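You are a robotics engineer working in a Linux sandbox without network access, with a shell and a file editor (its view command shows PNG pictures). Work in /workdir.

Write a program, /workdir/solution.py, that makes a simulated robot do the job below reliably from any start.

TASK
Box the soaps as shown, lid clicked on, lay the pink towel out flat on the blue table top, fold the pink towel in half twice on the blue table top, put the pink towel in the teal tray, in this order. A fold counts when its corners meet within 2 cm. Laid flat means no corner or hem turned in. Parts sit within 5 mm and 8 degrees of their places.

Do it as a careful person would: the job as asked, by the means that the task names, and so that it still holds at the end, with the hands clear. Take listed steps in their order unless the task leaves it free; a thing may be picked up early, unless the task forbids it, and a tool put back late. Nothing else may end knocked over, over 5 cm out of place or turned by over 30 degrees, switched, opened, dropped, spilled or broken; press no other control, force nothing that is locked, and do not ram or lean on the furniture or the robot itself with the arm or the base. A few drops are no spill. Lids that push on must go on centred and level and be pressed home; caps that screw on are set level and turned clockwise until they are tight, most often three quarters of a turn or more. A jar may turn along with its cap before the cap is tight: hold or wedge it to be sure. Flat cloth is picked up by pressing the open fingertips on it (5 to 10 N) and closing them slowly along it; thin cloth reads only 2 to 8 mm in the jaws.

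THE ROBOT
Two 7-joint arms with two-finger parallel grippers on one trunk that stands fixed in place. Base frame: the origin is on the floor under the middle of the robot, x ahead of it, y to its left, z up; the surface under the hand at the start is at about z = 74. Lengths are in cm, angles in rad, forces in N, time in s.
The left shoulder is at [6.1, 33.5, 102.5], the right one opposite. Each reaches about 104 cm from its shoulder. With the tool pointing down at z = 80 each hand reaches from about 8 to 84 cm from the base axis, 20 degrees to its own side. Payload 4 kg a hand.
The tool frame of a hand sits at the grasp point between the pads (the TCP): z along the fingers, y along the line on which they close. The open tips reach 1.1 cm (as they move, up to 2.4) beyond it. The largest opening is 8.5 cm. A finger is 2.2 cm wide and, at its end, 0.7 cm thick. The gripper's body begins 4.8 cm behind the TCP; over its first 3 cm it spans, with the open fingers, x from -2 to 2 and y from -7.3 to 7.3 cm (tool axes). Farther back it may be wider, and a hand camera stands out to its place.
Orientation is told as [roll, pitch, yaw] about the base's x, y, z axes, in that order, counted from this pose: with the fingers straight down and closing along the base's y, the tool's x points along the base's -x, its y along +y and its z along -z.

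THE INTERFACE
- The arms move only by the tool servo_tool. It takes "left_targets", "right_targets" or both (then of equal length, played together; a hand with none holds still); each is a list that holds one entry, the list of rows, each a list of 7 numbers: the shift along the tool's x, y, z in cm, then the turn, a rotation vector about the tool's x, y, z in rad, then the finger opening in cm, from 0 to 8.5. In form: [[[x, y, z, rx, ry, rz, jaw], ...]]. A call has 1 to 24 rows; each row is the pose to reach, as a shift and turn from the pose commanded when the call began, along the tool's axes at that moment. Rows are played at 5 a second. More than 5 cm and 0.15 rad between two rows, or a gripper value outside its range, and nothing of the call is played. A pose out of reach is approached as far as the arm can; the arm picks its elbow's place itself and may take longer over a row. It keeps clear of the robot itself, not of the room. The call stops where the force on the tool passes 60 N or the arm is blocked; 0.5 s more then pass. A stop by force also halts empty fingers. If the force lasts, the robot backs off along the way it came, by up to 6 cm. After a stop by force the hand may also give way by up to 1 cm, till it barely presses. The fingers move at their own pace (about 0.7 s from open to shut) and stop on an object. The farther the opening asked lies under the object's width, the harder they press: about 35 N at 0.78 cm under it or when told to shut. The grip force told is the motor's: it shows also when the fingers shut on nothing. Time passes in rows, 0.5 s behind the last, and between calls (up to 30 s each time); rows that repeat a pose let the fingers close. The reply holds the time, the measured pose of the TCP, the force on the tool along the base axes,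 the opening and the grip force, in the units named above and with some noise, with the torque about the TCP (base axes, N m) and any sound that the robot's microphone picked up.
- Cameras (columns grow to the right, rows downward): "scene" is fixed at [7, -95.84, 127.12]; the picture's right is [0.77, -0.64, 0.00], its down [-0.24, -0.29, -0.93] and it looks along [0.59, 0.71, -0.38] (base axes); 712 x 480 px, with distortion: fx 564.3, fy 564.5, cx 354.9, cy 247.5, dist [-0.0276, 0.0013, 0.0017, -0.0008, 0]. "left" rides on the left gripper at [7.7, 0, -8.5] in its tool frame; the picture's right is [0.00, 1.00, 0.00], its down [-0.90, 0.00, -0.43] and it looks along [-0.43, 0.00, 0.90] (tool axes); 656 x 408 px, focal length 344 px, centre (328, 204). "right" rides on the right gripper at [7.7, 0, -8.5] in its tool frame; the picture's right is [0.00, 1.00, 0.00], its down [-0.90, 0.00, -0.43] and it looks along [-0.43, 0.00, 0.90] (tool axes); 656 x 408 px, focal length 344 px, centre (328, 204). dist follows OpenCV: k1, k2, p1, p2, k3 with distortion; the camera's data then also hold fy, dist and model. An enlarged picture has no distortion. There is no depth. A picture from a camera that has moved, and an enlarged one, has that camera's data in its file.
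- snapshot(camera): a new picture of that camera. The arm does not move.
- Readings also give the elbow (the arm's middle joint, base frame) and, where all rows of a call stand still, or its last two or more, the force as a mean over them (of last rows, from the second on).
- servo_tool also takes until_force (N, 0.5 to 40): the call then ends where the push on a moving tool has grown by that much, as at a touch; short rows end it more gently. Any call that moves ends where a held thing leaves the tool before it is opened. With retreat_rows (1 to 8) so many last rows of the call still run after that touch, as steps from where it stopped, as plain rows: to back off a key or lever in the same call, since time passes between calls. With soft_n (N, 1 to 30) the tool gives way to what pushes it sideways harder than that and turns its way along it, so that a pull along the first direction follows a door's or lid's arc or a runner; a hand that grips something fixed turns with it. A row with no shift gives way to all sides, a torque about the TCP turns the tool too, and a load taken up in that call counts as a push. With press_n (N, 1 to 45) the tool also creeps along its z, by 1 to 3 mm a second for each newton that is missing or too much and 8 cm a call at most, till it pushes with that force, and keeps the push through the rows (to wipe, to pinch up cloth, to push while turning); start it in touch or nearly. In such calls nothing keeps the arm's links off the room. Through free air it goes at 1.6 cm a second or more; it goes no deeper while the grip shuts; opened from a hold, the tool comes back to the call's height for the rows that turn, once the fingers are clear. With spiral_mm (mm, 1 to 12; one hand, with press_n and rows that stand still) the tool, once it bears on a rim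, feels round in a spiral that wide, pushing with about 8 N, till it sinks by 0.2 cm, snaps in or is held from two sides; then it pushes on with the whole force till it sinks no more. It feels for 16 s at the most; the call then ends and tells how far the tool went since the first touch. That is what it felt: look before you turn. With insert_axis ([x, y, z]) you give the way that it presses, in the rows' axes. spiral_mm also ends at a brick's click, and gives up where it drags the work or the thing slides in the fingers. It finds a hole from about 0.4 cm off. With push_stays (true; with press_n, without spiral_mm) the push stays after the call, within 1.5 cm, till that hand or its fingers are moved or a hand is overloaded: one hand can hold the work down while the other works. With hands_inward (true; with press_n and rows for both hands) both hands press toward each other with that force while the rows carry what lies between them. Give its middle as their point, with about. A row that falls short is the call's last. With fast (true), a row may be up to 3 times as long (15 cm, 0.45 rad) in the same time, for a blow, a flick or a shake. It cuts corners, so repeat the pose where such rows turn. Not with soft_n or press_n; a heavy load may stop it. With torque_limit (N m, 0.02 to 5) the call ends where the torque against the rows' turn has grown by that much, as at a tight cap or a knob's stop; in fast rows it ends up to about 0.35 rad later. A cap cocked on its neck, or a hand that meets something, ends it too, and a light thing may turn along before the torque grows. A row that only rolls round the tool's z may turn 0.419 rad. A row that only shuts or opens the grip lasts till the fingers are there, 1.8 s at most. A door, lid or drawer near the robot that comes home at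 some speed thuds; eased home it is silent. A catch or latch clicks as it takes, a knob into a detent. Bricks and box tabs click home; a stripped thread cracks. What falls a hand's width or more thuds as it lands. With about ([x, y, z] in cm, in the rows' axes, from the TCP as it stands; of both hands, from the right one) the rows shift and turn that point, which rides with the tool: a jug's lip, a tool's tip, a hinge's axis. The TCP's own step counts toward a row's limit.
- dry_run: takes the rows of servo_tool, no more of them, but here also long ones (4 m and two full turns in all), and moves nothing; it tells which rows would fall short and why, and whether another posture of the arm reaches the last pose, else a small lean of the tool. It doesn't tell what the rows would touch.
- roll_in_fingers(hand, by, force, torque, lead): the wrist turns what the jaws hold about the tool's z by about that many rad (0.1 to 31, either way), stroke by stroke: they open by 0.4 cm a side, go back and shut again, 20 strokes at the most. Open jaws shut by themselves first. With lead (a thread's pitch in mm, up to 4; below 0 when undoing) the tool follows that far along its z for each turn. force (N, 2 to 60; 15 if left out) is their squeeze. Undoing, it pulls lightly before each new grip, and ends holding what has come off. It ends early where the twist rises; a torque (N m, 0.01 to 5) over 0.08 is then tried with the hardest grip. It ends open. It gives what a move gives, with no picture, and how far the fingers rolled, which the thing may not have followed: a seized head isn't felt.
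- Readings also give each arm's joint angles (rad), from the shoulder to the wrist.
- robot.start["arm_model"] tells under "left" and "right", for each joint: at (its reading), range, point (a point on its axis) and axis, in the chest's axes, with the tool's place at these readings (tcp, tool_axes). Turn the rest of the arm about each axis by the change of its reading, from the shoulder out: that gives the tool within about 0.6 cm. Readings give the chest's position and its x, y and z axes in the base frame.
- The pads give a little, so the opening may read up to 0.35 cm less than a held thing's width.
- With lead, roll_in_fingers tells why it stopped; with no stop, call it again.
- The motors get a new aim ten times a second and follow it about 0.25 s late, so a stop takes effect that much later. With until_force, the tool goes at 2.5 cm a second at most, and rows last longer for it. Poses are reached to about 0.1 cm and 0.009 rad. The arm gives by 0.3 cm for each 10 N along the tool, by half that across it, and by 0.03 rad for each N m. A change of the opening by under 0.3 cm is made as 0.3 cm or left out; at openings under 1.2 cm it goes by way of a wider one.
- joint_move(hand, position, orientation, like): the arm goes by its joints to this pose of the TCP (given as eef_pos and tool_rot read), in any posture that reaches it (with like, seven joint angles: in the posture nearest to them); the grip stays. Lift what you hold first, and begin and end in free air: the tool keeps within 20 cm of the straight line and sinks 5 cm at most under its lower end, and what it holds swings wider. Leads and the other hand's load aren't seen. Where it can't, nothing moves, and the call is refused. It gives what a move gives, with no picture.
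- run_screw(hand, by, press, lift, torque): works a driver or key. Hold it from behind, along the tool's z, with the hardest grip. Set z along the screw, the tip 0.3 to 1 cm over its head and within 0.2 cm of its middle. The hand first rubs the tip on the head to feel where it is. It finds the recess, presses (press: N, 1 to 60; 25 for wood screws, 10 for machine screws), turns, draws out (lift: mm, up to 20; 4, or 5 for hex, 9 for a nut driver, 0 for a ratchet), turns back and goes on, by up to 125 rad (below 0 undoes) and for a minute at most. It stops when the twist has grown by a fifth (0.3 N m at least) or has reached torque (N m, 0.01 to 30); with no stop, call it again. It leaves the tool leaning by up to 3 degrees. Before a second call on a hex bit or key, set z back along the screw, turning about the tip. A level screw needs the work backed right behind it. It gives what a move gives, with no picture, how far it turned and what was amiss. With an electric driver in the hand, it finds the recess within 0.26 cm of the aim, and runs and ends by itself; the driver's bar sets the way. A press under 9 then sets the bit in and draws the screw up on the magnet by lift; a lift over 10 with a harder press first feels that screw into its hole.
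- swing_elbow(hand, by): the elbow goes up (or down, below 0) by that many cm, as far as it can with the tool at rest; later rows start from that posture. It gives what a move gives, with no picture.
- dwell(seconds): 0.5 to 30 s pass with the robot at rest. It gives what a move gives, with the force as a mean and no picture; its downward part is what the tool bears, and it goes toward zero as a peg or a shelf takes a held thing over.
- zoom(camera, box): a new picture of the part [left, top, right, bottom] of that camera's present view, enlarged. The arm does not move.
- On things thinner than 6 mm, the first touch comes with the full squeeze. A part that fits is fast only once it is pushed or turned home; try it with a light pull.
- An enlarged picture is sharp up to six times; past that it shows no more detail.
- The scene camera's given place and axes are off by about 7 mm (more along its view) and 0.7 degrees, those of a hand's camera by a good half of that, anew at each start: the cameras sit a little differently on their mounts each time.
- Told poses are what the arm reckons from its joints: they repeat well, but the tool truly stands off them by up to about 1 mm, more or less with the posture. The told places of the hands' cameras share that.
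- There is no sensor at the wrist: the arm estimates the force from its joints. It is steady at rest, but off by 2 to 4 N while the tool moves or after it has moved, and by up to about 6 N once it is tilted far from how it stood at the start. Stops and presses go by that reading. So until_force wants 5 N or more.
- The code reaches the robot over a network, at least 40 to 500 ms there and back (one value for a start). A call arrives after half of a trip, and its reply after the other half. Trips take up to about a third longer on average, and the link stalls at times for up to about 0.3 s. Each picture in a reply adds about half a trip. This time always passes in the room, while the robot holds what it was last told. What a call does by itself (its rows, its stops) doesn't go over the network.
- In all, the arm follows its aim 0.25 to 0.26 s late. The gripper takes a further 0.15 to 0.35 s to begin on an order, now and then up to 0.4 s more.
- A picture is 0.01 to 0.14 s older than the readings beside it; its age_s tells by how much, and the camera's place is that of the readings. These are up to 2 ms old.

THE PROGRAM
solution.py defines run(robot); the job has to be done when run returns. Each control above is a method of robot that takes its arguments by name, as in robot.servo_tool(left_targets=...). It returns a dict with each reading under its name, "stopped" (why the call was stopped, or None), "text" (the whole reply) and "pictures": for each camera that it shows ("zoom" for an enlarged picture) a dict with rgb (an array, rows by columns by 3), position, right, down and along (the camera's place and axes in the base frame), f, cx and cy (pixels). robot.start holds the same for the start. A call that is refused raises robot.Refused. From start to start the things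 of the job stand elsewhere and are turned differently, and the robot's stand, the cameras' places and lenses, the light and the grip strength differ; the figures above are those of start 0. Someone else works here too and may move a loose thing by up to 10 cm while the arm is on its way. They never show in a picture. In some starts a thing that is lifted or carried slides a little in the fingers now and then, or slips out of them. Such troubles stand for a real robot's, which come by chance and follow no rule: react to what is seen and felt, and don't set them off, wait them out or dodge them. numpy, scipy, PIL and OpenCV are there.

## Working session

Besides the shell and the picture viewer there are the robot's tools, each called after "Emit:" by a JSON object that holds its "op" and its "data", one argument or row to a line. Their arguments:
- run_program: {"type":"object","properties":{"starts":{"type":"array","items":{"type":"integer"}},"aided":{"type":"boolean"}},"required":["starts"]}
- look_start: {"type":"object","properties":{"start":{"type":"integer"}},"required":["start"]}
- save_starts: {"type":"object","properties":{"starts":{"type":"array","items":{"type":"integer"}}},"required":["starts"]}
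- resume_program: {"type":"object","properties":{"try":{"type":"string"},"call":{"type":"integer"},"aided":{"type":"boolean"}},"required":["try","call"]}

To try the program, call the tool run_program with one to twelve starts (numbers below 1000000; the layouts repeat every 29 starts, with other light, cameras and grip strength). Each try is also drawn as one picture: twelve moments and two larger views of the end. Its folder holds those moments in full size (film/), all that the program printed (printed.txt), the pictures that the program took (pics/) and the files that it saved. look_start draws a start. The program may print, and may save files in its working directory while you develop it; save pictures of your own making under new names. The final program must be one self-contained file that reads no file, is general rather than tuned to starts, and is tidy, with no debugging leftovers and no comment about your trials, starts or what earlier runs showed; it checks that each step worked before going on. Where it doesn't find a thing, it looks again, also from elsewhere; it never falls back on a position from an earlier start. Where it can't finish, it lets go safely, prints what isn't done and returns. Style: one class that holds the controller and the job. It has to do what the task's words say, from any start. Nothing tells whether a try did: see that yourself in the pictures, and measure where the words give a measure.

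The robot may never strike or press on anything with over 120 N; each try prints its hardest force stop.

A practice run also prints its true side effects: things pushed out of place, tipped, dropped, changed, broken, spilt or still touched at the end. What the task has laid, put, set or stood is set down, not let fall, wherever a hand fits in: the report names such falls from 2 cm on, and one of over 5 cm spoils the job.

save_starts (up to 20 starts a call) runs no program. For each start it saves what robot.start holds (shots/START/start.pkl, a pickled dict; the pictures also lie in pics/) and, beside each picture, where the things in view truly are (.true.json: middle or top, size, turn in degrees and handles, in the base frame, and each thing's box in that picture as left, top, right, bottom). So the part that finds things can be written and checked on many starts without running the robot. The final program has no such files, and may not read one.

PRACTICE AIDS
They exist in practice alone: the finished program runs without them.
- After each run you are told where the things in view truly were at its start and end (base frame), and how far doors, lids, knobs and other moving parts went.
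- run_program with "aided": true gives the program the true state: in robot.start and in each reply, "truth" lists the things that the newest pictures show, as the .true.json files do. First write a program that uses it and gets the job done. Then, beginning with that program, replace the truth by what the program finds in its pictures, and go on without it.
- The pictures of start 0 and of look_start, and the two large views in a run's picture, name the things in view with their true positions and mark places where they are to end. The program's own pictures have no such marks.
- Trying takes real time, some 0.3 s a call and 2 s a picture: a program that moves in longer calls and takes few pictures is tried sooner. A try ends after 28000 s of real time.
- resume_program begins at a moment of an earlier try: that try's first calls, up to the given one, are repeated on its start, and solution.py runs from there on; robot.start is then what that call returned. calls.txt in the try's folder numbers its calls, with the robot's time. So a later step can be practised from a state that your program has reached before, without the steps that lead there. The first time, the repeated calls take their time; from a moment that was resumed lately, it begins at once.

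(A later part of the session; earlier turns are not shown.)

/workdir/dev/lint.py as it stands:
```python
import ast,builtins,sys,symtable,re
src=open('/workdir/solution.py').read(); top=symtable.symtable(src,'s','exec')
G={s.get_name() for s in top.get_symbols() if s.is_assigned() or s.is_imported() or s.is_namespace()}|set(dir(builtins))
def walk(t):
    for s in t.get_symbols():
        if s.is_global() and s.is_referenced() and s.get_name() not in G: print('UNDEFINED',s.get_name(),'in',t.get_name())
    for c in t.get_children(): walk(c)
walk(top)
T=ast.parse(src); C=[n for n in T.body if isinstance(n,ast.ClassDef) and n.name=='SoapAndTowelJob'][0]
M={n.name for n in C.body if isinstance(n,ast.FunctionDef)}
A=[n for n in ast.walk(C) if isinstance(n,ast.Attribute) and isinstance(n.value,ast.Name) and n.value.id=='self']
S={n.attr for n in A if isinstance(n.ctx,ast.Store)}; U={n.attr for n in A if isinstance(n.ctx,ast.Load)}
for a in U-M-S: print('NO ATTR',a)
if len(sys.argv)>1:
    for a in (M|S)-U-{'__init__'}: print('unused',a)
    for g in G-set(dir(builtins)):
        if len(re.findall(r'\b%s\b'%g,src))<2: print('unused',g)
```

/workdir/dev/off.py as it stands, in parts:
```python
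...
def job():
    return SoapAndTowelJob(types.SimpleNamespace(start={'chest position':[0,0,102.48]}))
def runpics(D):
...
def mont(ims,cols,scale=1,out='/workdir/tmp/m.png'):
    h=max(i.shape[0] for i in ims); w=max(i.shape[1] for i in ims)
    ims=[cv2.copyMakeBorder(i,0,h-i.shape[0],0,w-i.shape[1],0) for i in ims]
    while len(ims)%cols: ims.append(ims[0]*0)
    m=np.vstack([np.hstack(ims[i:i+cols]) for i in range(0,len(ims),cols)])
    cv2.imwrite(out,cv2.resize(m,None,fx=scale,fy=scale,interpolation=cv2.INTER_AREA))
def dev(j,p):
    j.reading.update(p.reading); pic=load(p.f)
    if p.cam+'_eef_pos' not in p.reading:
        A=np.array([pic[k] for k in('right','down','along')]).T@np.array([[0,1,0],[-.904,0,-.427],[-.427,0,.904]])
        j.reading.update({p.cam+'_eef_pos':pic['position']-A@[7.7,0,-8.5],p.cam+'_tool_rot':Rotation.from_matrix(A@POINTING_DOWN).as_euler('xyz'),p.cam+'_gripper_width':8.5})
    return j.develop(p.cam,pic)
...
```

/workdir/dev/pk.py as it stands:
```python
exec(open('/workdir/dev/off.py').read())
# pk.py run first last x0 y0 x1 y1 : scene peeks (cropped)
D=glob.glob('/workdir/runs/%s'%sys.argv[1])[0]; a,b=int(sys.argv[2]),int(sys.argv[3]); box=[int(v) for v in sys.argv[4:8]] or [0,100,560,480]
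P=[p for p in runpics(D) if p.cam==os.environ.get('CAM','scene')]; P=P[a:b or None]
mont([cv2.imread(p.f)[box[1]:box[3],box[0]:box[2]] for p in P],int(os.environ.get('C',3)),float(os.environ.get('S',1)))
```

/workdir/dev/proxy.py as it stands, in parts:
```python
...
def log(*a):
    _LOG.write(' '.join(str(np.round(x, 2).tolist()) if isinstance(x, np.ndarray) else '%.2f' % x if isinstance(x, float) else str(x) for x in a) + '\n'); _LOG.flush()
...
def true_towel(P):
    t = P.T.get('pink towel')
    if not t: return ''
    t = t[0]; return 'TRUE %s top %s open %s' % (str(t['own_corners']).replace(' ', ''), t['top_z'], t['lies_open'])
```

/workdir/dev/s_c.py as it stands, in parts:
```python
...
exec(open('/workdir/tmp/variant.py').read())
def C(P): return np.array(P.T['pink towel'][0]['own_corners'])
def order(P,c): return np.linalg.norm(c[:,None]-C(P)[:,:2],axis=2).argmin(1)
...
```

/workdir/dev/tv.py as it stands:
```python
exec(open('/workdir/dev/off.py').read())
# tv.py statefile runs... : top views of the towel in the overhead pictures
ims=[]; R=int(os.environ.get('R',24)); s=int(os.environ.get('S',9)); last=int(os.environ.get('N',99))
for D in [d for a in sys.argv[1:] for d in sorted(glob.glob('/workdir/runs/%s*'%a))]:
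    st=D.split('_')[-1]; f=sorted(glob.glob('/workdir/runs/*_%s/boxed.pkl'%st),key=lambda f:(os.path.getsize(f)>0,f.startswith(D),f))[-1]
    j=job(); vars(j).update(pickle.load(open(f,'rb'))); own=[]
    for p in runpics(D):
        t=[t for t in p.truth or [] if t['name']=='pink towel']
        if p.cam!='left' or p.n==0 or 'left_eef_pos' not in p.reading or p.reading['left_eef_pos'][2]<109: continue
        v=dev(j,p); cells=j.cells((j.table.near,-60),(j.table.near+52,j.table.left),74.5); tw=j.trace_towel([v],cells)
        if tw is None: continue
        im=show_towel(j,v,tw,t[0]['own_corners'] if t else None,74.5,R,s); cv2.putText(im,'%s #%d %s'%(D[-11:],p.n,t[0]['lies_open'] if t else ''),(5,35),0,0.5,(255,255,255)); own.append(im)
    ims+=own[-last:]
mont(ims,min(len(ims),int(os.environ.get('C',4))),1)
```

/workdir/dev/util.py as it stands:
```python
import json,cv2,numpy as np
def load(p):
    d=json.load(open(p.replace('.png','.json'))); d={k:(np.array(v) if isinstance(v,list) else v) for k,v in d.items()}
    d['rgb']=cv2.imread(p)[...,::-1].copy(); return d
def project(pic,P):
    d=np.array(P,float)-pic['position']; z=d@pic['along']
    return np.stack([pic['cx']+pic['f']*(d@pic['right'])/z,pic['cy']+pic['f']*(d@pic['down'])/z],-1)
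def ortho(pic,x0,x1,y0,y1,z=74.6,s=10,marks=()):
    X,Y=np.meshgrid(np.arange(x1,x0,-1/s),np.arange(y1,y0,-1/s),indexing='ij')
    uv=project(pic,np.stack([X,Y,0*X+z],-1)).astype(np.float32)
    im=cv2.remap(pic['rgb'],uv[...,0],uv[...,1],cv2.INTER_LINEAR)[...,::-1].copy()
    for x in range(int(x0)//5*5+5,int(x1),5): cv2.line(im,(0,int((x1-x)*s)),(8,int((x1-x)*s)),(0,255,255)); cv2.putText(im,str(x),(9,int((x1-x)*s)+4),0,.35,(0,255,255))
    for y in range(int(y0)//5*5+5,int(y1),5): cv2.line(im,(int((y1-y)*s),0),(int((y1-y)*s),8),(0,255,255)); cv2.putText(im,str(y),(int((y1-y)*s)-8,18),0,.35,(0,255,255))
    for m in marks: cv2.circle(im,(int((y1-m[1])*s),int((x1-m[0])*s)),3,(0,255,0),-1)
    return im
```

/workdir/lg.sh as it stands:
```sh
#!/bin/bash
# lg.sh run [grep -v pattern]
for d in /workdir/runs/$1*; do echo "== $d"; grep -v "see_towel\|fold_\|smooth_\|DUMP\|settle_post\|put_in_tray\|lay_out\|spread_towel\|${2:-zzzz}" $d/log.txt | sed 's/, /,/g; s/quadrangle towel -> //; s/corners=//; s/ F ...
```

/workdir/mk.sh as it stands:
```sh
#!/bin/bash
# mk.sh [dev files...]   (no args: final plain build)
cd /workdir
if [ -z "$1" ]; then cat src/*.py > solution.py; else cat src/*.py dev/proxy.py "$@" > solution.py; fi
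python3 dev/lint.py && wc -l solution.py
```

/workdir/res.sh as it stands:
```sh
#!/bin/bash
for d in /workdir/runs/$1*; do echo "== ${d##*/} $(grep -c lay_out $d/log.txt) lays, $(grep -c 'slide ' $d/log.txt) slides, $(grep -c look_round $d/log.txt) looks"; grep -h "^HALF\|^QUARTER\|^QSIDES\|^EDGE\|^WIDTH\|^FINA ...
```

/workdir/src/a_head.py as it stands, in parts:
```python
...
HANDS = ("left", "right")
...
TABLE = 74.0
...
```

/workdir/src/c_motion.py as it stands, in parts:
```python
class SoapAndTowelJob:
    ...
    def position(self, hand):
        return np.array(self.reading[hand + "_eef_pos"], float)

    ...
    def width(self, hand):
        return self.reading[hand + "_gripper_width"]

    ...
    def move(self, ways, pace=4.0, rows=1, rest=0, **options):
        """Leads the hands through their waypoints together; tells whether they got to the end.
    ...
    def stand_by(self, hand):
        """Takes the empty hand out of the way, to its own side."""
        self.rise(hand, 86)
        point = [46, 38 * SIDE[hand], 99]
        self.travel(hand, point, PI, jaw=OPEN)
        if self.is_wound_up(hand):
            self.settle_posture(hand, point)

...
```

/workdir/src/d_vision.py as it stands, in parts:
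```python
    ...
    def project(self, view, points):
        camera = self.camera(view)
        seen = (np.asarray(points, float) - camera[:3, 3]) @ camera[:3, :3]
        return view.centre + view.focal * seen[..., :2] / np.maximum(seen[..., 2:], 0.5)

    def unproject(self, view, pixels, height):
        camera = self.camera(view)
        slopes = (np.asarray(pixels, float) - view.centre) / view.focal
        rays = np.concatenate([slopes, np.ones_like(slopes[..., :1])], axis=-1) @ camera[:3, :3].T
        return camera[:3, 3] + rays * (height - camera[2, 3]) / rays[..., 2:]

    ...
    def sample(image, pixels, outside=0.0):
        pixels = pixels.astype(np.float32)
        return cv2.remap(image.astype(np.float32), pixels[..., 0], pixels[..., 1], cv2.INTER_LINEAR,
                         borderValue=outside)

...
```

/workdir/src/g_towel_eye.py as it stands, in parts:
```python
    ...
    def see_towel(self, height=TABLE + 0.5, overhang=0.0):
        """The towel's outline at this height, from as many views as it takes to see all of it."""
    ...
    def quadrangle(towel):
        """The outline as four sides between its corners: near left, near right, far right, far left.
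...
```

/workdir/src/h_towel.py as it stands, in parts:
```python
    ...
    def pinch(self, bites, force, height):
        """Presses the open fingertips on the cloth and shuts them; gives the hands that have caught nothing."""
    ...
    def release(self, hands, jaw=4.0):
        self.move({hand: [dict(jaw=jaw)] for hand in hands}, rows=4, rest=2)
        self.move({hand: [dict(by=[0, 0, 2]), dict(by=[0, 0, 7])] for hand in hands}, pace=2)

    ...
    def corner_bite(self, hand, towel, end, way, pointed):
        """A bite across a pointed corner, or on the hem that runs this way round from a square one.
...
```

```bash
cd /workdir; for s in 9 0 13; do grep "peek" runs/036_start$s/log.txt | sed 's/, /,/g' | cut -c1-120; done; C=4 S=1.1 python3 dev/pk.py 036_start9 -8 0 130 170 430 430
```

```text
   peek over TRUE [[33.1,23.7,74.3],[33.6,-13.8,74.6],[35.3,-14.7,75.5],[33.7,22.3,75.6]] top 76.6 open 0.53
   peek over TRUE [[37.0,-7.6,80.3],[33.6,-13.3,74.6],[34.0,-14.4,75.1],[34.4,-10.8,79.0]] top 80.3 open 0.27
   peek at TRUE [[27.7,4.7,75.9],[26.1,4.0,73.0],[25.1,3.6,73.0],[26.2,3.8,74.4]] top 77.7 open 0.27
   peek shut TRUE [[28.5,4.3,78.6],[26.3,1.9,74.2],[26.0,2.4,76.3],[26.9,3.4,78.4]] top 79.1 open 0.24
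   peek hang TRUE [[41.1,4.5,93.3],[37.1,1.6,89.0],[37.3,2.4,90.9],[39.3,3.6,94.0]] top 94.0 open 0.1
   peek touch TRUE [[57.6,-21.6,89.9],[54.2,-25.5,85.6],[54.1,-24.6,87.8],[56.0,-23.2,90.9]] top 90.9 open 0.12
   peek laid TRUE [[46.0,-25.4,79.6],[43.7,-30.0,75.1],[43.5,-28.1,77.5],[45.3,-26.6,80.5]] top 80.5 open 0.24
   peek open TRUE [[44.7,-25.4,77.9],[42.7,-29.3,76.1],[42.6,-29.1,76.7],[43.4,-27.7,78.2]] top 79.7 open 0.25
   peek over TRUE [[42.7,22.9,74.2],[43.5,-14.2,74.3],[44.1,-14.9,75.6],[43.8,22.5,76.0]] top 76.7 open 0.46
   peek over TRUE [[43.0,-7.5,76.8],[43.7,-14.3,74.3],[41.2,-14.7,74.6],[42.8,-7.3,78.9]] top 79.8 open 0.26
   peek at TRUE [[37.0,4.2,76.2],[36.2,2.1,72.2],[36.1,4.9,72.3],[35.5,4.1,73.1]] top 77.2 open 0.27
   peek shut TRUE [[38.6,3.8,79.3],[36.8,0.2,74.3],[36.4,3.0,73.8],[35.7,2.5,76.7]] top 79.3 open 0.25
   peek hang TRUE [[49.9,3.8,94.1],[48.8,-0.3,87.3],[47.4,2.7,88.6],[47.3,3.2,91.0]] top 94.1 open 0.12
   peek touch TRUE [[63.0,-25.4,90.8],[62.3,-29.3,83.6],[60.3,-26.6,85.3],[60.3,-25.9,87.5]] top 90.8 open 0.13
   peek laid TRUE [[52.1,-27.5,80.1],[50.5,-31.7,74.8],[49.5,-30.0,74.7],[49.3,-28.3,77.0]] top 80.1 open 0.24
   peek open TRUE [[51.0,-27.3,79.5],[50.2,-31.9,74.7],[48.9,-29.6,74.7],[48.7,-28.8,77.8]] top 80.1 open 0.25
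   peek over TRUE [[44.0,21.3,76.6],[44.2,-15.9,76.1],[42.4,-14.8,74.3],[43.3,22.6,74.3]] top 76.9 open 0.53
   peek over TRUE [[43.2,-12.0,79.7],[43.0,-15.5,75.2],[42.4,-14.7,74.3],[45.7,-8.2,77.8]] top 80.7 open 0.27
   peek at TRUE [[35.1,3.8,73.7],[35.3,3.9,73.1],[36.2,4.5,72.9],[36.2,3.4,75.1]] top 76.8 open 0.27
   peek shut TRUE [[36.1,2.8,76.8],[36.4,2.8,75.4],[36.9,3.5,74.4],[38.9,3.1,80.6]] top 80.6 open 0.24
   peek hang TRUE [[47.1,2.7,91.5],[47.5,2.8,89.8],[48.0,3.5,88.9],[49.5,3.5,94.4]] top 94.4 open 0.1
   peek touch TRUE [[64.8,-32.1,88.3],[65.1,-32.6,86.1],[65.1,-32.0,85.2],[67.3,-31.3,91.5]] top 91.5 open 0.11
   peek laid TRUE [[54.0,-33.6,77.5],[54.0,-34.3,75.8],[54.2,-33.7,74.7],[56.7,-33.1,81.5]] top 81.5 open 0.23
   peek open TRUE [[53.1,-33.9,77.1],[53.4,-34.1,76.2],[53.8,-33.4,74.7],[54.1,-33.3,78.9]] top 80.5 open 0.24
```

View /workdir/tmp/m.png

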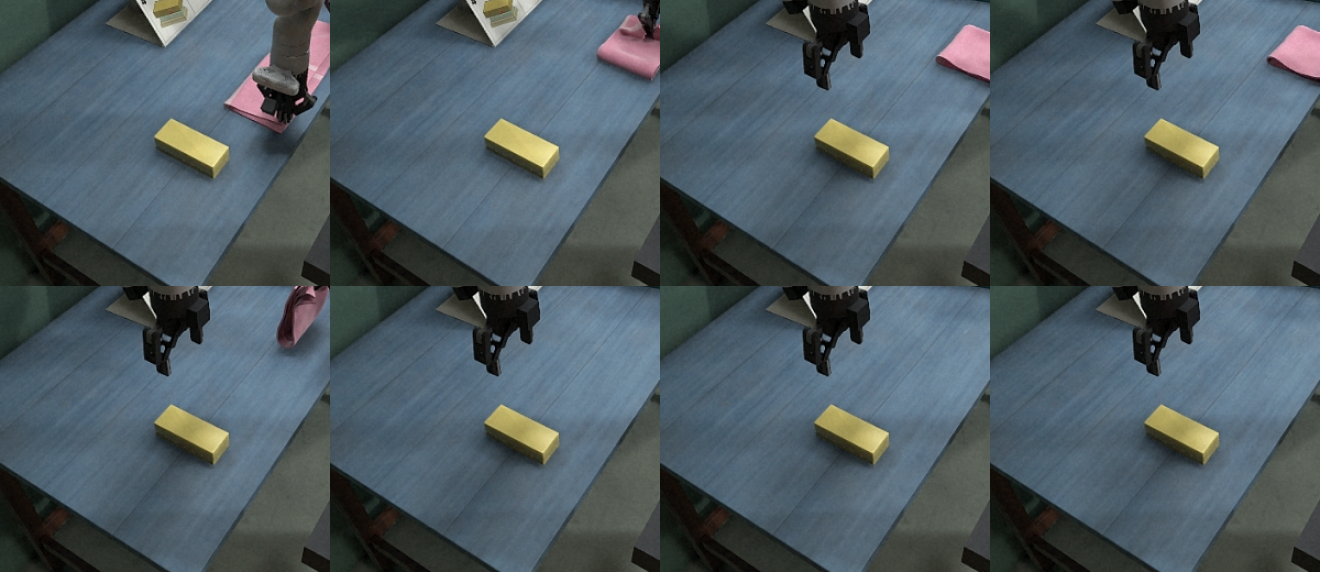

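```bash
cd /workdir && cat > dev/pk.py <<'E'
exec(open('/workdir/dev/off.py').read())
# pk.py first last runs... : scene peeks cropped round the towel
a,b=int(sys.argv[1]),int(sys.argv[2]); R=int(os.environ.get('R',75)); ims=[]
for D in [d for r in sys.argv[3:] for d in sorted(glob.glob('/workdir/runs/%s'%r))]:
    P=[p for p in runpics(D) if p.cam==os.environ.get('CAM','scene') and p.n]
    for p in P[a:b or None]:
        t=[t for t in p.truth or [] if t['name']=='pink towel']; im=cv2.imread(p.f)
        if R:
            x0,y0,x1,y1=t[0]['box'] if t else (300,200,400,300); x,y=int((x0+x1)/2),int((y0+y1)/2)-10
            im=cv2.copyMakeBorder(im,R+20,R+20,R+20,R+20,0)[y+20:y+20+2*R,x+20:x+20+2*R]
        ims.append(im)
mont(ims,int(os.environ.get('C',6)),float(os.environ.get('S',1.5)))
E
python3 dev/pk.py -6 0 036_start9 036_start0 036_start13
```

```text
Traceback (most recent call last):
  File "/workdir/dev/pk.py", line 9, in <module>
    x0,y0,x1,y1=t[0]['box'] if t else (300,200,400,300); x,y=int((x0+x1)/2),int((y0+y1)/2)-10
                ~~~~^^^^^^^
KeyError: 'box'
```

View /workdir/tmp/m.png

```text
The path /workdir/tmp/m.png does not exist. Please provide a valid path.
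```

```bash
cd /workdir && python3 - <<'E'
p='dev/pk.py'; s=open(p).read()
s=s.replace("x0,y0,x1,y1=t[0]['box'] if t else (300,200,400,300); x,y=int((x0+x1)/2),int((y0+y1)/2)-10",
"c=load(p.f); q=(np.array(t[0]['centre'] if t else [50,0,76])+[0,0,2]-c['position'])@np.array([c[k] for k in('right','down','along')]).T; x,y=np.clip(np.int32([c['cx'],c['cy']]+c['f']*q[:2]/q[2]),0,[700,470])")
open(p,'w').write(s)
E
python3 dev/pk.py -6 0 036_start9 036_start0 036_start13
```

```text
(no output)
```

View /workdir/tmp/m.png

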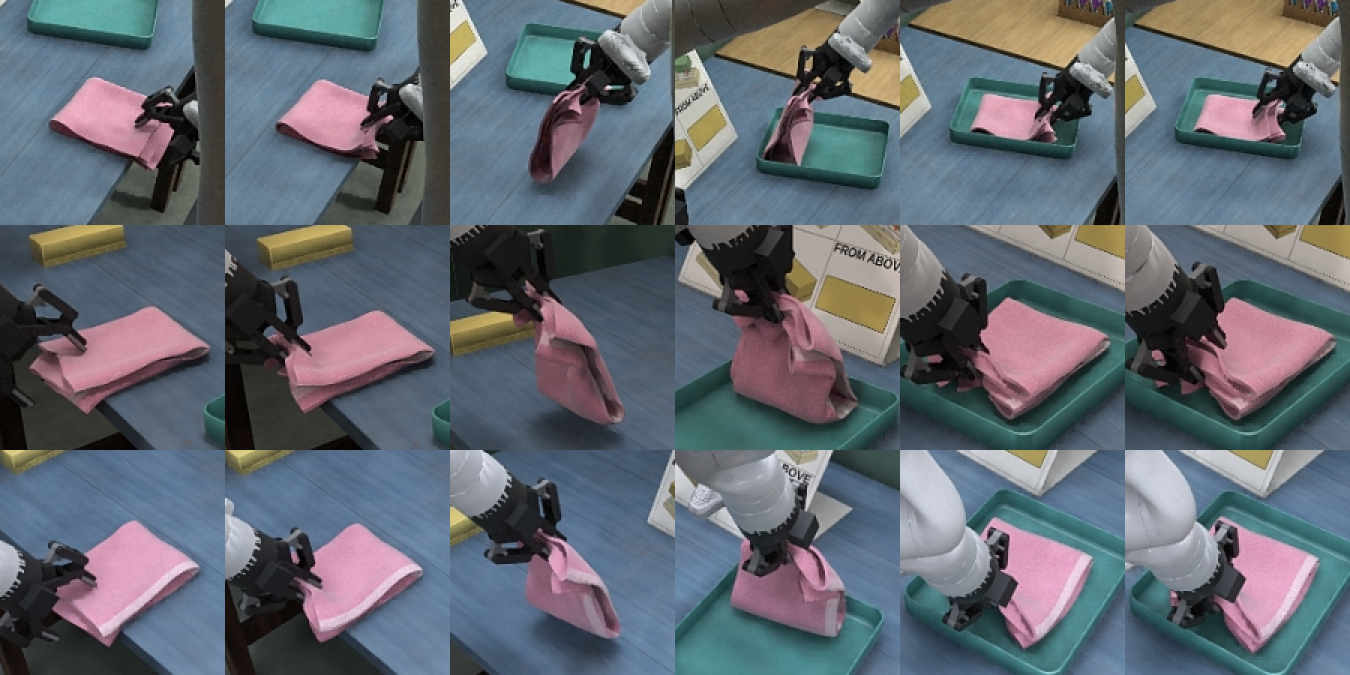

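```bash
cd /workdir && cat > dev/fin.py <<'E'
exec(open('/workdir/dev/off.py').read())
# fin.py runs... : top views with true corners of the overhead pictures after the towel was flat (N last), and the last right picture
ims=[]; R=float(os.environ.get('R',14)); s=int(os.environ.get('S',11)); N=int(os.environ.get('N',3))
for D in [d for a in sys.argv[1:] for d in sorted(glob.glob('/workdir/runs/%s*'%a))]:
    j=job(); vars(j).update(pickle.load(open(D+'/boxed.pkl','rb'))); j.leaflet=None
    P=runpics(D); L=[p for p in P if p.cam=='left' and p.n and p.reading['left_eef_pos'][2]>109][-N:] if N else []
    for p in L+[p for p in P if p.cam=='right'][-1:]:
        t=[t for t in p.truth or [] if t['name']=='pink towel']
        if not t: ims.append(np.zeros((10,10,3),np.uint8)); continue
        v=dev(j,p); c=np.array(t[0]['centre']); u=np.arange(-R,R,1/s); X,Y=np.meshgrid(c[0]-u,c[1]-u,indexing='ij')
        im=np.clip(j.sample(v.rgb,j.project(v,np.stack([X,Y,X*0+t[0]['top_z']-.6],-1)))[...,::-1]*100,0,255).astype(np.uint8).copy()
        for q in t[0]['own_corners']:
            w=j.unproject(v,j.project(v,q),t[0]['top_z']-.6); cv2.circle(im,(int((c[1]-w[1]+R)*s),int((c[0]-w[0]+R)*s)),2,(0,255,0) if q[2]>75.3 else (255,0,0),-1)
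        cv2.putText(im,'%s #%d'%(D[-11:],p.n),(5,15),0,0.45,(255,255,255)); ims.append(im)
mont(ims,int(os.environ.get('C',N+1)),1)
E
python3 dev/fin.py 036_start9 036_start0 036_start13
```

```text
(no output)
```

View /workdir/tmp/m.png

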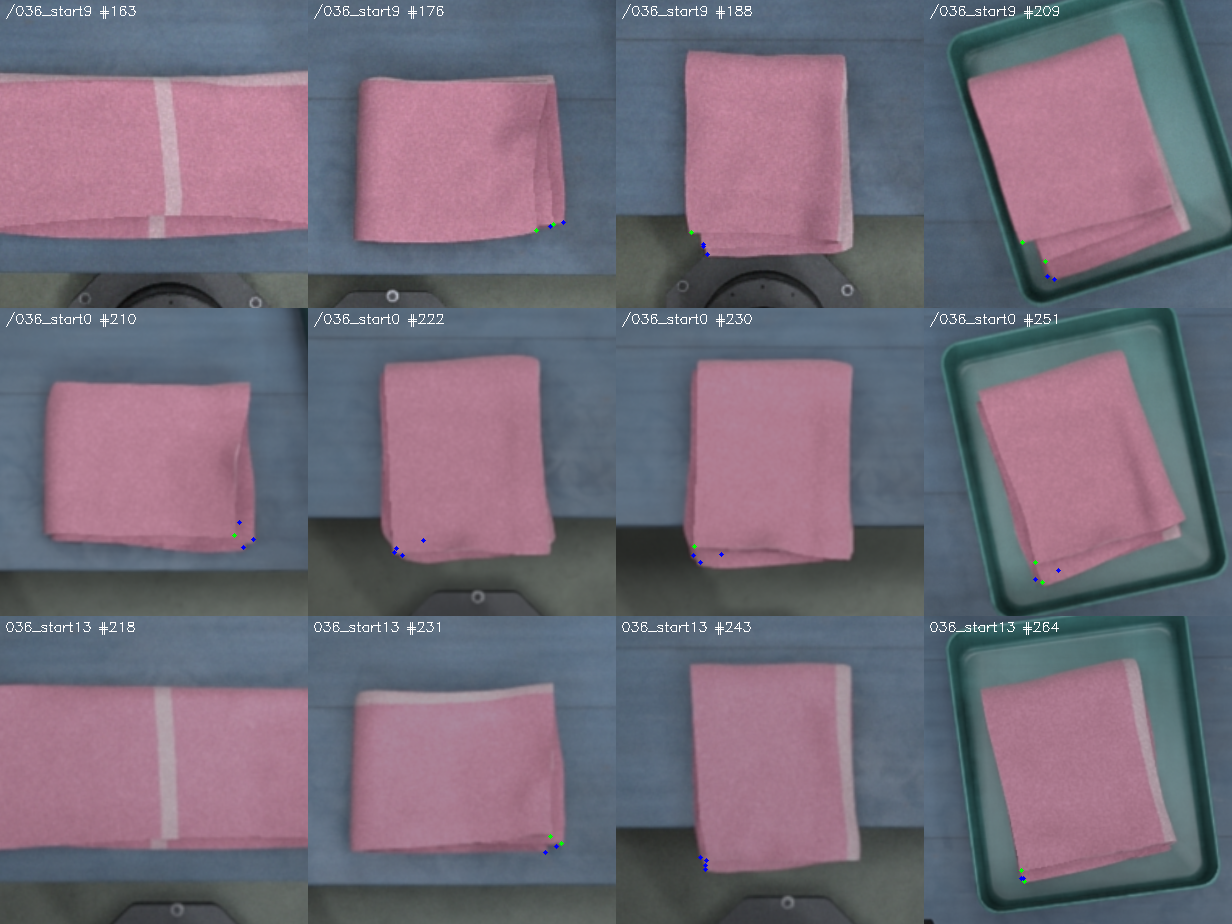

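```bash
cd /workdir && for s in 0 9 13 12; do echo == $s; awk '/spread_towel/{f=1} f' runs/036_start$s/log.txt | grep "spread_towel\|pinch\|TRUE\|!" | head -7 | sed 's/, /,/g; s/ F\[[^]]*\]//g' | cut -c1-170;  grep -B6 "spread_towel" runs/036_start$s/log.txt | grep TRUE | sed 's/, /,/g' ; done; W=150 ./lg.sh 036_start12 "install\|make_room\|   tray\|TRUE" | tail -22 | head -14
```

```text
== 0
#184 414s spread_towel  -> [[42.4,23.9],[42.8,-14.2],[72.4,-14.5],[72.4,23.6]] 
 #190 437s pinch  -> [] l [70.5,22.1,77.9,4.7] w0.25 r [70.4,-12.8,77.6,1.6] w0.31
   peek over TRUE [[42.7,22.9,74.2],[43.5,-14.2,74.3],[44.1,-14.9,75.6],[43.8,22.5,76.0]] top 76.7 open 0.46
      TRUE [[42.8,22.8,74.3],[43.7,-14.4,74.3],[41.3,-14.7,74.4],[42.1,22.1,75.5]] top 76.1 open 0.5
 #202 474s pinch  -> [] l [48.1,18.8,78.1,3.1] w0.92 r [45.9,-38.0,99.1,3.1] w8.51
   peek over TRUE [[43.0,-7.5,76.8],[43.7,-14.3,74.3],[41.2,-14.7,74.6],[42.8,-7.3,78.9]] top 79.8 open 0.26
      TRUE [[42.4,-13.2,76.2],[43.7,-14.3,74.3],[41.3,-14.7,74.3],[42.0,-15.3,75.2]] top 77.6 open 0.26
      TRUE [[42.5,23.6,74.3],[42.8,-13.9,74.8],[72.4,-14.4,74.3],[72.2,23.4,74.3]] top 74.9 open 1.0
== 9
#150 262s spread_towel  -> [[32.4,23.4],[34.0,-14.1],[62.9,-13.2],[62.4,24.7]] 
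 #156 280s pinch  -> [] l [60.4,23.0,77.5,4.8] w0.41 r [60.9,-11.6,77.6,1.6] w0.32
   peek over TRUE [[33.1,23.7,74.3],[33.6,-13.8,74.6],[35.3,-14.7,75.5],[33.7,22.3,75.6]] top 76.6 open 0.53
      TRUE [[33.3,23.7,74.3],[33.6,-13.8,74.5],[34.0,-14.9,75.0],[33.1,22.0,75.2]] top 75.9 open 0.53
 #168 311s pinch  -> [] l [39.3,19.6,78.1,3.1] w0.61 r [46.1,-38.1,98.9,3.1] w8.47
   peek over TRUE [[37.0,-7.6,80.3],[33.6,-13.3,74.6],[34.0,-14.4,75.1],[34.4,-10.8,79.0]] top 80.3 open 0.27
      TRUE [[33.4,-10.9,76.0],[33.8,-12.8,74.3],[34.2,-13.8,74.9],[34.0,-12.7,75.5]] top 77.7 open 0.28
      TRUE [[32.5,23.2,74.3],[34.2,-14.1,74.8],[62.6,-13.0,74.3],[62.1,24.6,74.3]] top 75.0 open 1.0
== 13
#205 448s spread_towel  -> [[42.7,22.7],[42.8,-15.1],[72.6,-15.1],[72.6,22.9]] 
 #211 472s pinch  -> [] l [70.6,21.3,77.4,4.7] w0.36 r [70.7,-13.5,77.6,1.6] w0.27
   peek over TRUE [[44.0,21.3,76.6],[44.2,-15.9,76.1],[42.4,-14.8,74.3],[43.3,22.6,74.3]] top 76.9 open 0.53
      TRUE [[42.3,21.4,74.9],[43.1,-15.9,75.2],[42.6,-15.0,74.3],[43.3,22.6,74.3]] top 76.0 open 0.53
 #223 506s pinch  -> [] l [48.4,18.5,77.9,3.2] w0.80 r [46.0,-38.0,98.9,3.1] w8.53
   peek over TRUE [[43.2,-12.0,79.7],[43.0,-15.5,75.2],[42.4,-14.7,74.3],[45.7,-8.2,77.8]] top 80.7 open 0.27
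      TRUE [[43.2,-15.8,75.4],[42.9,-15.5,74.9],[42.4,-14.7,74.3],[43.8,-14.5,76.2]] top 77.3 open 0.28
      TRUE [[72.4,22.9,74.3],[72.4,-15.0,74.3],[42.7,-14.8,74.3],[42.9,22.4,74.3]] top 74.6 open 1.0
== 12
#306 610s spread_towel  -> [[43.0,34.4],[41.1,-3.6],[70.9,-4.6],[72.8,33.2]] 
   ! #308 {'right hand out of reach,approached as far a': 'row 14 (row 14: joint 4 at its end (1 is at the shoulder); short by 2.6 cm and 0.087 rad)'}
   ! #309 {'right hand out of reach,approached as far a': 'row 5 (row 5: joint 4 at its end (1 is at the shoulder); short by 1.5 cm and 0.0 rad)'}
 #314 635s pinch  -> [right] l [70.8,31.8,86.6,4.7] w4.06 r [68.9,-3.0,87.2,1.6] w4.02
      TRUE [[72.7,32.7,74.5],[70.9,-4.4,74.3],[41.3,-3.1,74.3],[43.9,34.3,75.2]] top 75.2 open 1.0
 #322 658s pinch  -> [] l [55.5,29.8,77.7,3.1] w0.51 r [46.0,-38.0,99.2,3.1] w8.50
   peek over TRUE [[56.0,12.6,75.7],[70.8,-4.4,74.3],[41.4,-2.8,74.3],[56.6,5.2,75.3]] top 78.5 open 0.51
      TRUE [[72.5,32.8,74.5],[70.7,-4.6,74.3],[41.3,-3.3,74.3],[43.2,34.0,75.2]] top 75.2 open 1.0
 #218 406s {[[53.5,34.1],[45.8,-2.2],[73.9,-7.1],[71.6,30.5]] gaps=[0.2,0.3,0.5,0.2] stray=2.18 bends=[1.3,1.5,1.3,1.3] sides=[37.1,28.5,37.6,18.5]} 
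 #226 428s pinch  -> [right] l [54.6,31.5,86.7,4.3] w3.98 r [47.4,-1.1,86.8,3.7] w4.02
 #231 435s {[[53.1,34.3],[45.3,-2.0],[73.9,-7.2],[71.6,30.3]] gaps=[0.2,0.2,0.5,0.4] stray=2.27 bends=[1.3,1.6,1.2,1.2] sides=[37.1,29.0,37.5,18.9]} 
 #239 459s pinch  -> [right] l [54.2,31.7,86.8,4.4] w3.98 r [47.8,-0.8,86.8,4.4] w4.02
 #244 467s {[[52.8,34.4],[45.6,-2.3],[73.9,-7.0],[71.4,30.4]] gaps=[0.4,0.2,0.4,0.4] stray=2.04 bends=[1.3,1.6,1.3,1.2] sides=[37.3,28.7,37.5,19.1]} 
 #252 492s pinch  -> [right] l [69.8,28.2,86.9,4.9] w4.06 r [72.5,-4.7,86.7,1.4] w4.02
 #257 502s {[[53.0,34.4],[45.6,-2.1],[74.4,-6.7],[70.7,30.5]] gaps=[0.3,0.1,0.3,0.6] stray=2.17 bends=[1.4,1.6,1.3,0.9] sides=[37.2,29.2,37.4,18.1]} 
 #265 526s pinch  -> [right] l [54.3,32.0,86.9,4.4] w4.02 r [46.8,-1.2,87.0,3.7] w4.02
 #270 533s {[[52.8,34.5],[45.3,-2.4],[74.3,-6.8],[71.0,30.1]] gaps=[0.3,0.4,0.4,0.4] stray=2.26 bends=[1.2,1.5,1.2,0.9] sides=[37.7,29.3,37.1,18.7]} 
 #276 551s pinch  -> [] l [53.9,31.8,77.7,4.4] w0.27 r [47.5,-0.7,77.8,4.6] w0.20
 #295 586s {[[40.9,32.7],[39.9,-5.3],[70.0,-5.6],[69.9,31.4]] gaps=[0.5,0.6,0.4,0.3] stray=1.10 bends=[1.4,1.3,1.4,1.3] sides=[38.0,30.2,37.0,29.1]} 
 #306 610s {[[43.0,34.4],[41.1,-3.6],[70.9,-4.6],[72.8,33.2]] gaps=[0.4,0.6,0.3,0.5] stray=0.79 bends=[1.4,1.2,1.4,1.3] sides=[38.0,29.8,37.9,29.8]} 
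   ! #308 {'right hand out of reach,approached as far a': 'row 14 (row 14: joint 4 at its end (1 is at the shoulder); short by 2.6 cm and 0.087 rad)'}
   ! #309 {'right hand out of reach,approached as far a': 'row 5 (row 5: joint 4 at its end (1 is at the shoulder); short by 1.5 cm and 0.0 rad)'}
```

```bash
cd /workdir && grep -h "pinch  -> \[\] " runs/03[236]*/log.txt | grep -o "w0\.[0-9]*" | sort | uniq -c | awk '{printf "%s:%s ",$2,$1}'; echo; for d in runs/03[236]*; do echo -n "${d##*/}: "; grep -h "pinch  -> " $d/log.txt | sed 's/.*pinch  -> \(\[[a-z,]*\]\).* w\([0-9.]*\) F.* w\([0-9.]*\) F.*/\1\2,\3/' | tr '\n' ' '; echo; done;  grep -h "pinch" runs/036_start12/log.txt | sed 's/, /,/g' | cut -c1-170; S=6 C=5 python3 dev/tv.py 036_start12
```

```text
w0.20:1 w0.25:1 w0.27:4 w0.28:2 w0.29:4 w0.31:3 w0.32:2 w0.35:2 w0.36:5 w0.40:4 w0.41:3 w0.43:4 w0.45:1 w0.51:1 w0.52:2 w0.59:1 w0.61:1 w0.80:1 w0.84:1 w0.92:1 
032_start35:  #24 67s pinch  -> True l [54.0,4.1,77.3,4.3] w0.24 F[1.3,-0.1,-1.4] r [59.8,-19.4,77.4,2.3] w0.40 F[0.5,-0.1,-0.6]  #63 153s pinch  -> True l [65.0,14.3,77.5,4.8] w0.28 F[0.2,-1.5,-0.5] r [66.3,-20.6,77.6,1.6] w0.28 F[-1.9,-0.3,-1.5]  #81 192s pinch  -> True l [45.3,12.1,77.9,3.2] w0.40 F[0.7,-0.8,-0.3] r [46.0,-38.0,99.0,3.1] w8.52 F[0.6,-1.1,-0.1] #97 233s pinch  -> True l [45.8,38.0,99.0,3.1] w8.52 F[-0.8,-0.7,0.8] r [45.6,-21.1,77.0,3.1] w0.72 F[1.9,1.3,2.4] 
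032_start6:  #24 79s pinch  -> True l [54.2,4.0,77.7,4.2] w0.24 F[1.0,1.7,0.6] r [60.0,-19.6,77.9,2.4] w0.29 F[-1.6,0.4,-0.1]  #65 161s pinch  -> True l [65.5,14.6,77.8,4.8] w0.24 F[-0.2,-1.2,0.7] r [66.2,-20.3,78.1,1.6] w0.36 F[-1.2,0.2,-1.2]  #83 196s pinch  -> True l [44.9,13.2,78.4,3.2] w0.40 F[-0.6,0.3,0.8] r [46.1,-38.0,98.9,3.1] w8.52 F[-1.0,-0.1,0.5] #100 234s pinch  -> True l [46.0,38.0,99.1,3.1] w8.52 F[-0.2,0.8,1.3] r [45.6,-20.2,78.8,3.2] w0.29 F[-1.6,-1.0,1.8] 
032_start64:  #24 82s pinch  -> True l [54.0,4.0,77.5,4.3] w0.27 F[1.2,0.0,-0.5] r [59.9,-19.6,77.5,2.4] w0.44 F[0.3,-0.1,-1.5]  #51 146s pinch  -> True l [62.2,12.6,77.7,3.9] w0.48 F[0.6,0.2,-0.4] r [64.6,-21.9,77.5,2.0] w0.40 F[-0.9,0.8,-0.3]  #76 207s pinch  -> True l [63.7,16.7,77.7,3.8] w0.48 F[0.3,-1.4,-0.4] r [64.2,-18.4,77.6,2.2] w0.36 F[-0.7,3.3,0.4]  #100 272s pinch  -> True l [64.0,15.3,77.3,3.8] w0.44 F[-0.7,0.3,-0.4] r [63.2,-19.5,77.5,2.2] w0.53 F[-2.0,1.3,-0.2]  #124 330s pinch  -> True l [64.0,14.8,77.4,3.9] w0.44 F[0.6,-0.6,-1.6] r [63.5,-20.1,77.5,2.2] w0.48 F[-0.8,1.0,0.1]  #149 399s pinch  -> True l [64.1,15.9,77.5,3.7] w0.40 F[1.6,-1.6,-1.1] r [64.6,-18.4,77.3,2.5] w0.61 F[-0.5,3.6,-0.7]  #173 462s pinch  -> True l [41.7,16.2,78.0,2.3] w0.32 F[1.1,-0.8,0.4] r [41.1,-18.8,77.9,4.0] w0.40 F[-0.4,2.9,-1.0]  #208 558s pinch  -> True l [66.4,13.8,77.6,4.8] w0.40 F[1.0,1.4,0.0] r [67.6,-21.4,77.4,1.6] w0.27 F[-0.9,0.8,1.2]  #224 610s pinch  -> True l [45.6,12.0,77.7,3.2] w0.61 F[1.7,2.7,-1.4] r [46.0,-38.0,99.0,3.1] w8.53 F[-1.1,0.8,-0.1] #241 655s pinch  -> True l [45.9,38.0,99.0,3.1] w8.48 F[1.1,0.5,-2.0] r [42.6,-20.6,77.1,3.1] w0.80 F[0.5,0.6,9.7] #257 727s pinch  -> True l [46.1,38.0,99.0,3.1] w8.48 F[1.6,0.0,0.6] r [41.3,-16.6,77.3,3.1] w0.76 F[-1.3,2.0,7.4] 
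032_start93:  #25 72s pinch  -> True l [54.2,4.1,77.5,4.2] w0.24 F[-1.3,-1.0,-0.8] r [59.6,-19.4,77.5,2.3] w0.55 F[0.0,-1.7,-0.7]  #62 157s pinch  -> True l [64.7,13.8,77.6,4.7] w0.24 F[-0.1,-1.3,-1.0] r [64.3,-21.2,77.6,1.6] w0.48 F[0.0,0.5,-2.0]  #78 197s pinch  -> True l [45.8,11.8,77.9,3.2] w0.67 F[-0.4,1.2,-1.9] r [46.0,-38.0,99.0,3.1] w8.52 F[0.5,-0.8,-0.8] #94 252s pinch  -> True l [45.9,38.0,99.2,3.1] w8.47 F[-1.2,-1.6,-0.9] r [42.4,-19.8,77.6,3.2] w0.96 F[0.2,2.3,0.6] 
033_start10: []0.36,0.43 []0.29,0.31 []0.43,8.52 
033_start11: []0.28,0.40 []0.45,0.40 []0.28,8.53 
033_start8: []0.36,0.36 []0.29,0.32 []0.40,8.51 
033_start9: []0.43,0.52 []0.35,0.29 []0.29,0.41 []0.52,8.53 
036_start0: []0.84,0.31 []0.25,0.31 []0.92,8.51 
036_start12: []0.59,0.35 [right]4.06,4.02 [right]4.06,4.02 [right]4.06,4.02 [right]3.98,4.02 [right]3.98,4.02 [right]4.06,4.02 [right]4.02,4.02 []0.27,0.20 [right]4.06,4.02 []0.51,8.50 
036_start13: []0.40,0.36 []0.27,0.27 []0.36,0.27 []0.80,8.53 
036_start9: []0.41,0.43 []0.41,0.32 []0.61,8.47 
 #155 273s pinch  -> [] l [53.6,19.2,78.0,4.7] w0.59 F[-3.0,0.6,-2.5] r [63.6,-0.7,78.0,3.0] w0.35 F[0.3,0.1,1.2]
 #187 336s pinch  -> [right] l [55.2,31.9,86.7,4.4] w4.06 F[-1.1,0.1,-2.0] r [48.1,-0.9,87.0,4.6] w4.02 F[-1.3,-0.3,-0.8]
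 #200 366s pinch  -> [right] l [55.0,31.6,86.7,4.3] w4.06 F[-1.0,-0.1,-0.1] r [47.6,-1.1,87.0,3.7] w4.02 F[-0.4,-1.4,1.1]
 #213 398s pinch  -> [right] l [54.8,31.6,86.7,4.3] w4.06 F[-1.1,-0.8,-1.3] r [48.0,-0.6,86.9,4.6] w4.02 F[-1.0,-0.8,1.0]
 #226 428s pinch  -> [right] l [54.6,31.5,86.7,4.3] w3.98 F[0.2,-0.3,-1.7] r [47.4,-1.1,86.8,3.7] w4.02 F[-0.2,-0.5,1.4]
 #239 459s pinch  -> [right] l [54.2,31.7,86.8,4.4] w3.98 F[-0.5,-0.9,-0.4] r [47.8,-0.8,86.8,4.4] w4.02 F[-0.6,-0.8,1.5]
 #252 492s pinch  -> [right] l [69.8,28.2,86.9,4.9] w4.06 F[-2.1,-0.2,-1.3] r [72.5,-4.7,86.7,1.4] w4.02 F[-0.2,-1.9,1.5]
 #265 526s pinch  -> [right] l [54.3,32.0,86.9,4.4] w4.02 F[-2.0,0.0,-1.5] r [46.8,-1.2,87.0,3.7] w4.02 F[-0.5,0.8,1.0]
 #276 551s pinch  -> [] l [53.9,31.8,77.7,4.4] w0.27 F[0.0,0.6,-1.0] r [47.5,-0.7,77.8,4.6] w0.20 F[-1.6,-0.6,2.1]
 #314 635s pinch  -> [right] l [70.8,31.8,86.6,4.7] w4.06 F[-1.5,-0.1,-0.4] r [68.9,-3.0,87.2,1.6] w4.02 F[-1.1,-0.8,1.5]
 #322 658s pinch  -> [] l [55.5,29.8,77.7,3.1] w0.51 F[-0.8,-0.5,-0.5] r [46.0,-38.0,99.2,3.1] w8.50 F[-0.8,-0.4,2.0]
```

View /workdir/tmp/m.png

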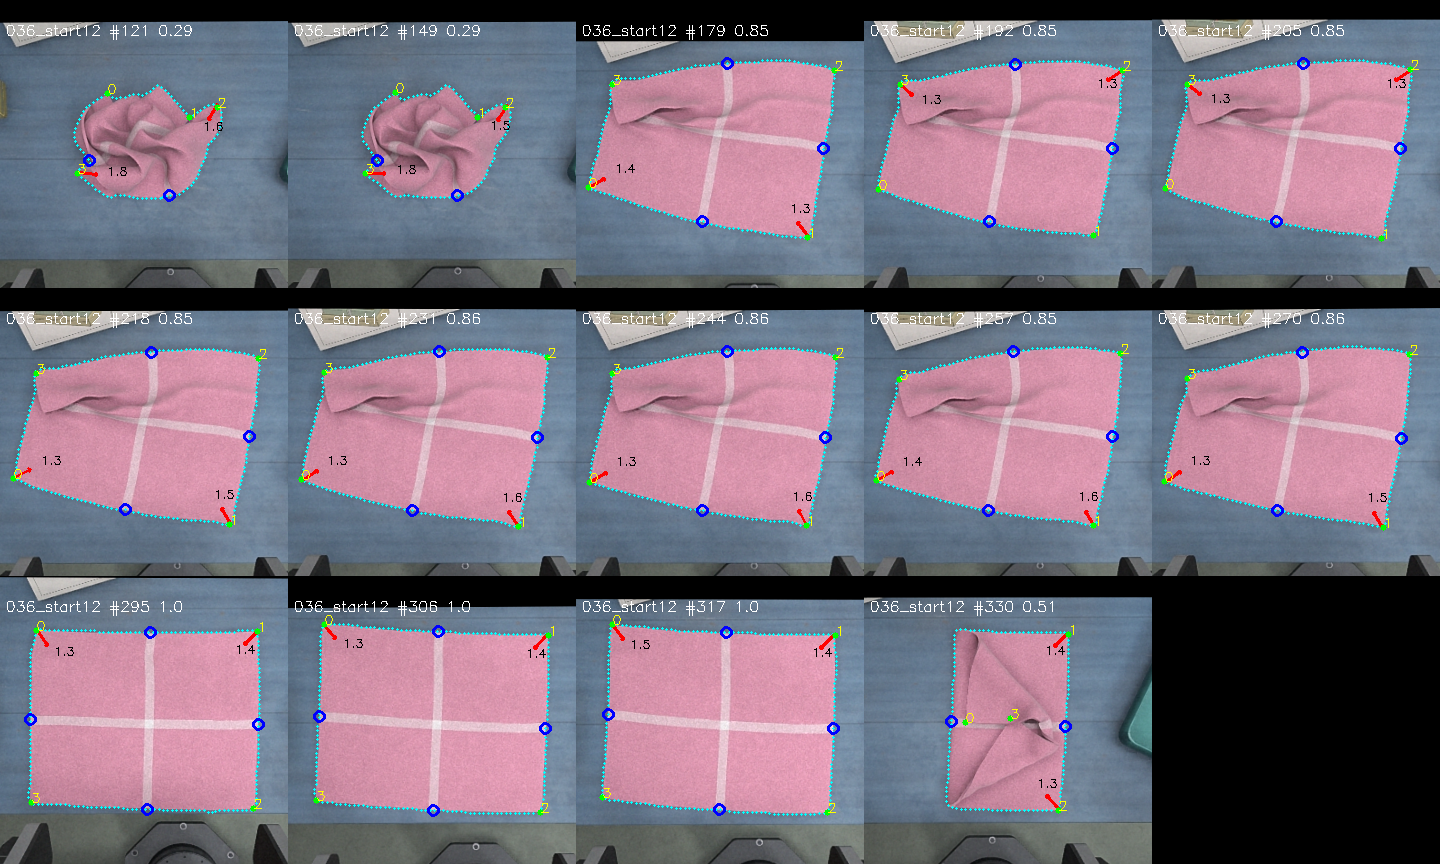

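```bash
cd /workdir && cat > dev/s_p.py <<'E'
V={}
def STAGES(j,P,stage):
    j.lane=14.5
    mv=j.move
    def m(ways,**o):
        r=mv(ways,**o)
        if 'press_n' in o or 'until_force' in o: log('    ',r,' '.join('%s z%.2f w%.2f F%s'%(h[0],j.position(h)[2],j.width(h),j.reading[h+'_force']) for h in ways))
        return r
    j.move=m; j.hold_cloth=lambda hands: True
    for force,pointed,hands in ((7.5,False,HANDS),(7.5,True,HANDS),(7.5,False,['right']),(11,False,HANDS),(11,True,HANDS)):
        j.stand_by('right'); t=j.see_towel(); c=j.quadrangle(t).corners
        ends=[int(np.linalg.norm(t.outline-p,axis=1).argmin()) for p in c[:2]]
        bites={h:j.corner_bite(h,t,e,w,pointed) for h,e,w in zip(HANDS,ends,(1,-1)) if h in hands}
        if hands!=HANDS: j.stand_by('left')
        j.pinch(bites,force,TABLE+5.5); w=[j.width(h) for h in hands]
        j.move({h:[dict(by=[0,0,2.5])] for h in hands},rest=1); P.snapshot(camera='right')
        log('TRY',force,pointed,w,[j.width(h) for h in hands],true_towel(P))
        j.move({h:[dict(by=[0,0,-3.3])] for h in hands},pace=1); j.release(hands,5)
E
echo "036 boxed" > tmp/resume.txt; ./mk.sh dev/run_towel.py dev/s_p.py
```

```text
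1528 solution.py
```

Emit:
{"op": "resume_program", "data": {
  "try": "036_start12",
  "call": 179,
  "aided": true
}}

```text
start 12: the program ran to its end; ended at 484 s after 70 calls; force stops 0; side effects: none; picture: runs/037_start12/film.png
truly, at the start (base frame, cm): soap dish middle [65.5, 40.0, 75.1], turned -88.0 degrees; drain grid middle [49.5, 37.3, 75.4], turned -93.0 degrees; green soap middle [52.3, 54.3, 75.2], turned 109.0 degrees; green soap middle [46.6, 25.6, 75.2], turned 39.0 degrees; soap dish lid middle [76.7, 45.8, 75.4], turned 78.0 degrees; pink towel middle [58.8, 10.5, 76.1], its own corners [[67.1, 15.8, 74.3], [63.0, 2.2, 74.3], [64.7, -2.4, 76.2], [53.7, 20.8, 75.6]], 29% lying open; blue table top top [74.2, 7.0, 74.0], turned -90.0 degrees; towel tray top [59.9, -27.5, 74.4], turned -116.0 degrees; teal tray middle [59.9, -27.5, 75.7], turned -116.0 degrees
truly, at the end (base frame, cm): soap dish middle [56.3, 43.5, 75.1], turned 180.0 degrees; soap dish lid middle [56.3, 43.5, 76.6], turned 0.0 degrees; pink towel middle [60.1, 13.7, 74.5], its own corners [[50.4, 34.6, 75.3], [42.1, -0.5, 74.9], [70.0, -7.4, 74.3], [73.6, 29.7, 74.3]], 91% lying open; blue table top top [74.2, 7.0, 74.0], turned -90.0 degrees; towel tray top [59.9, -27.5, 74.4], turned -116.0 degrees; teal tray middle [59.9, -27.5, 75.7], turned -116.0 degrees; leaflet middle [90.1, 13.7, 87.3], turned -74.0 degrees
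```

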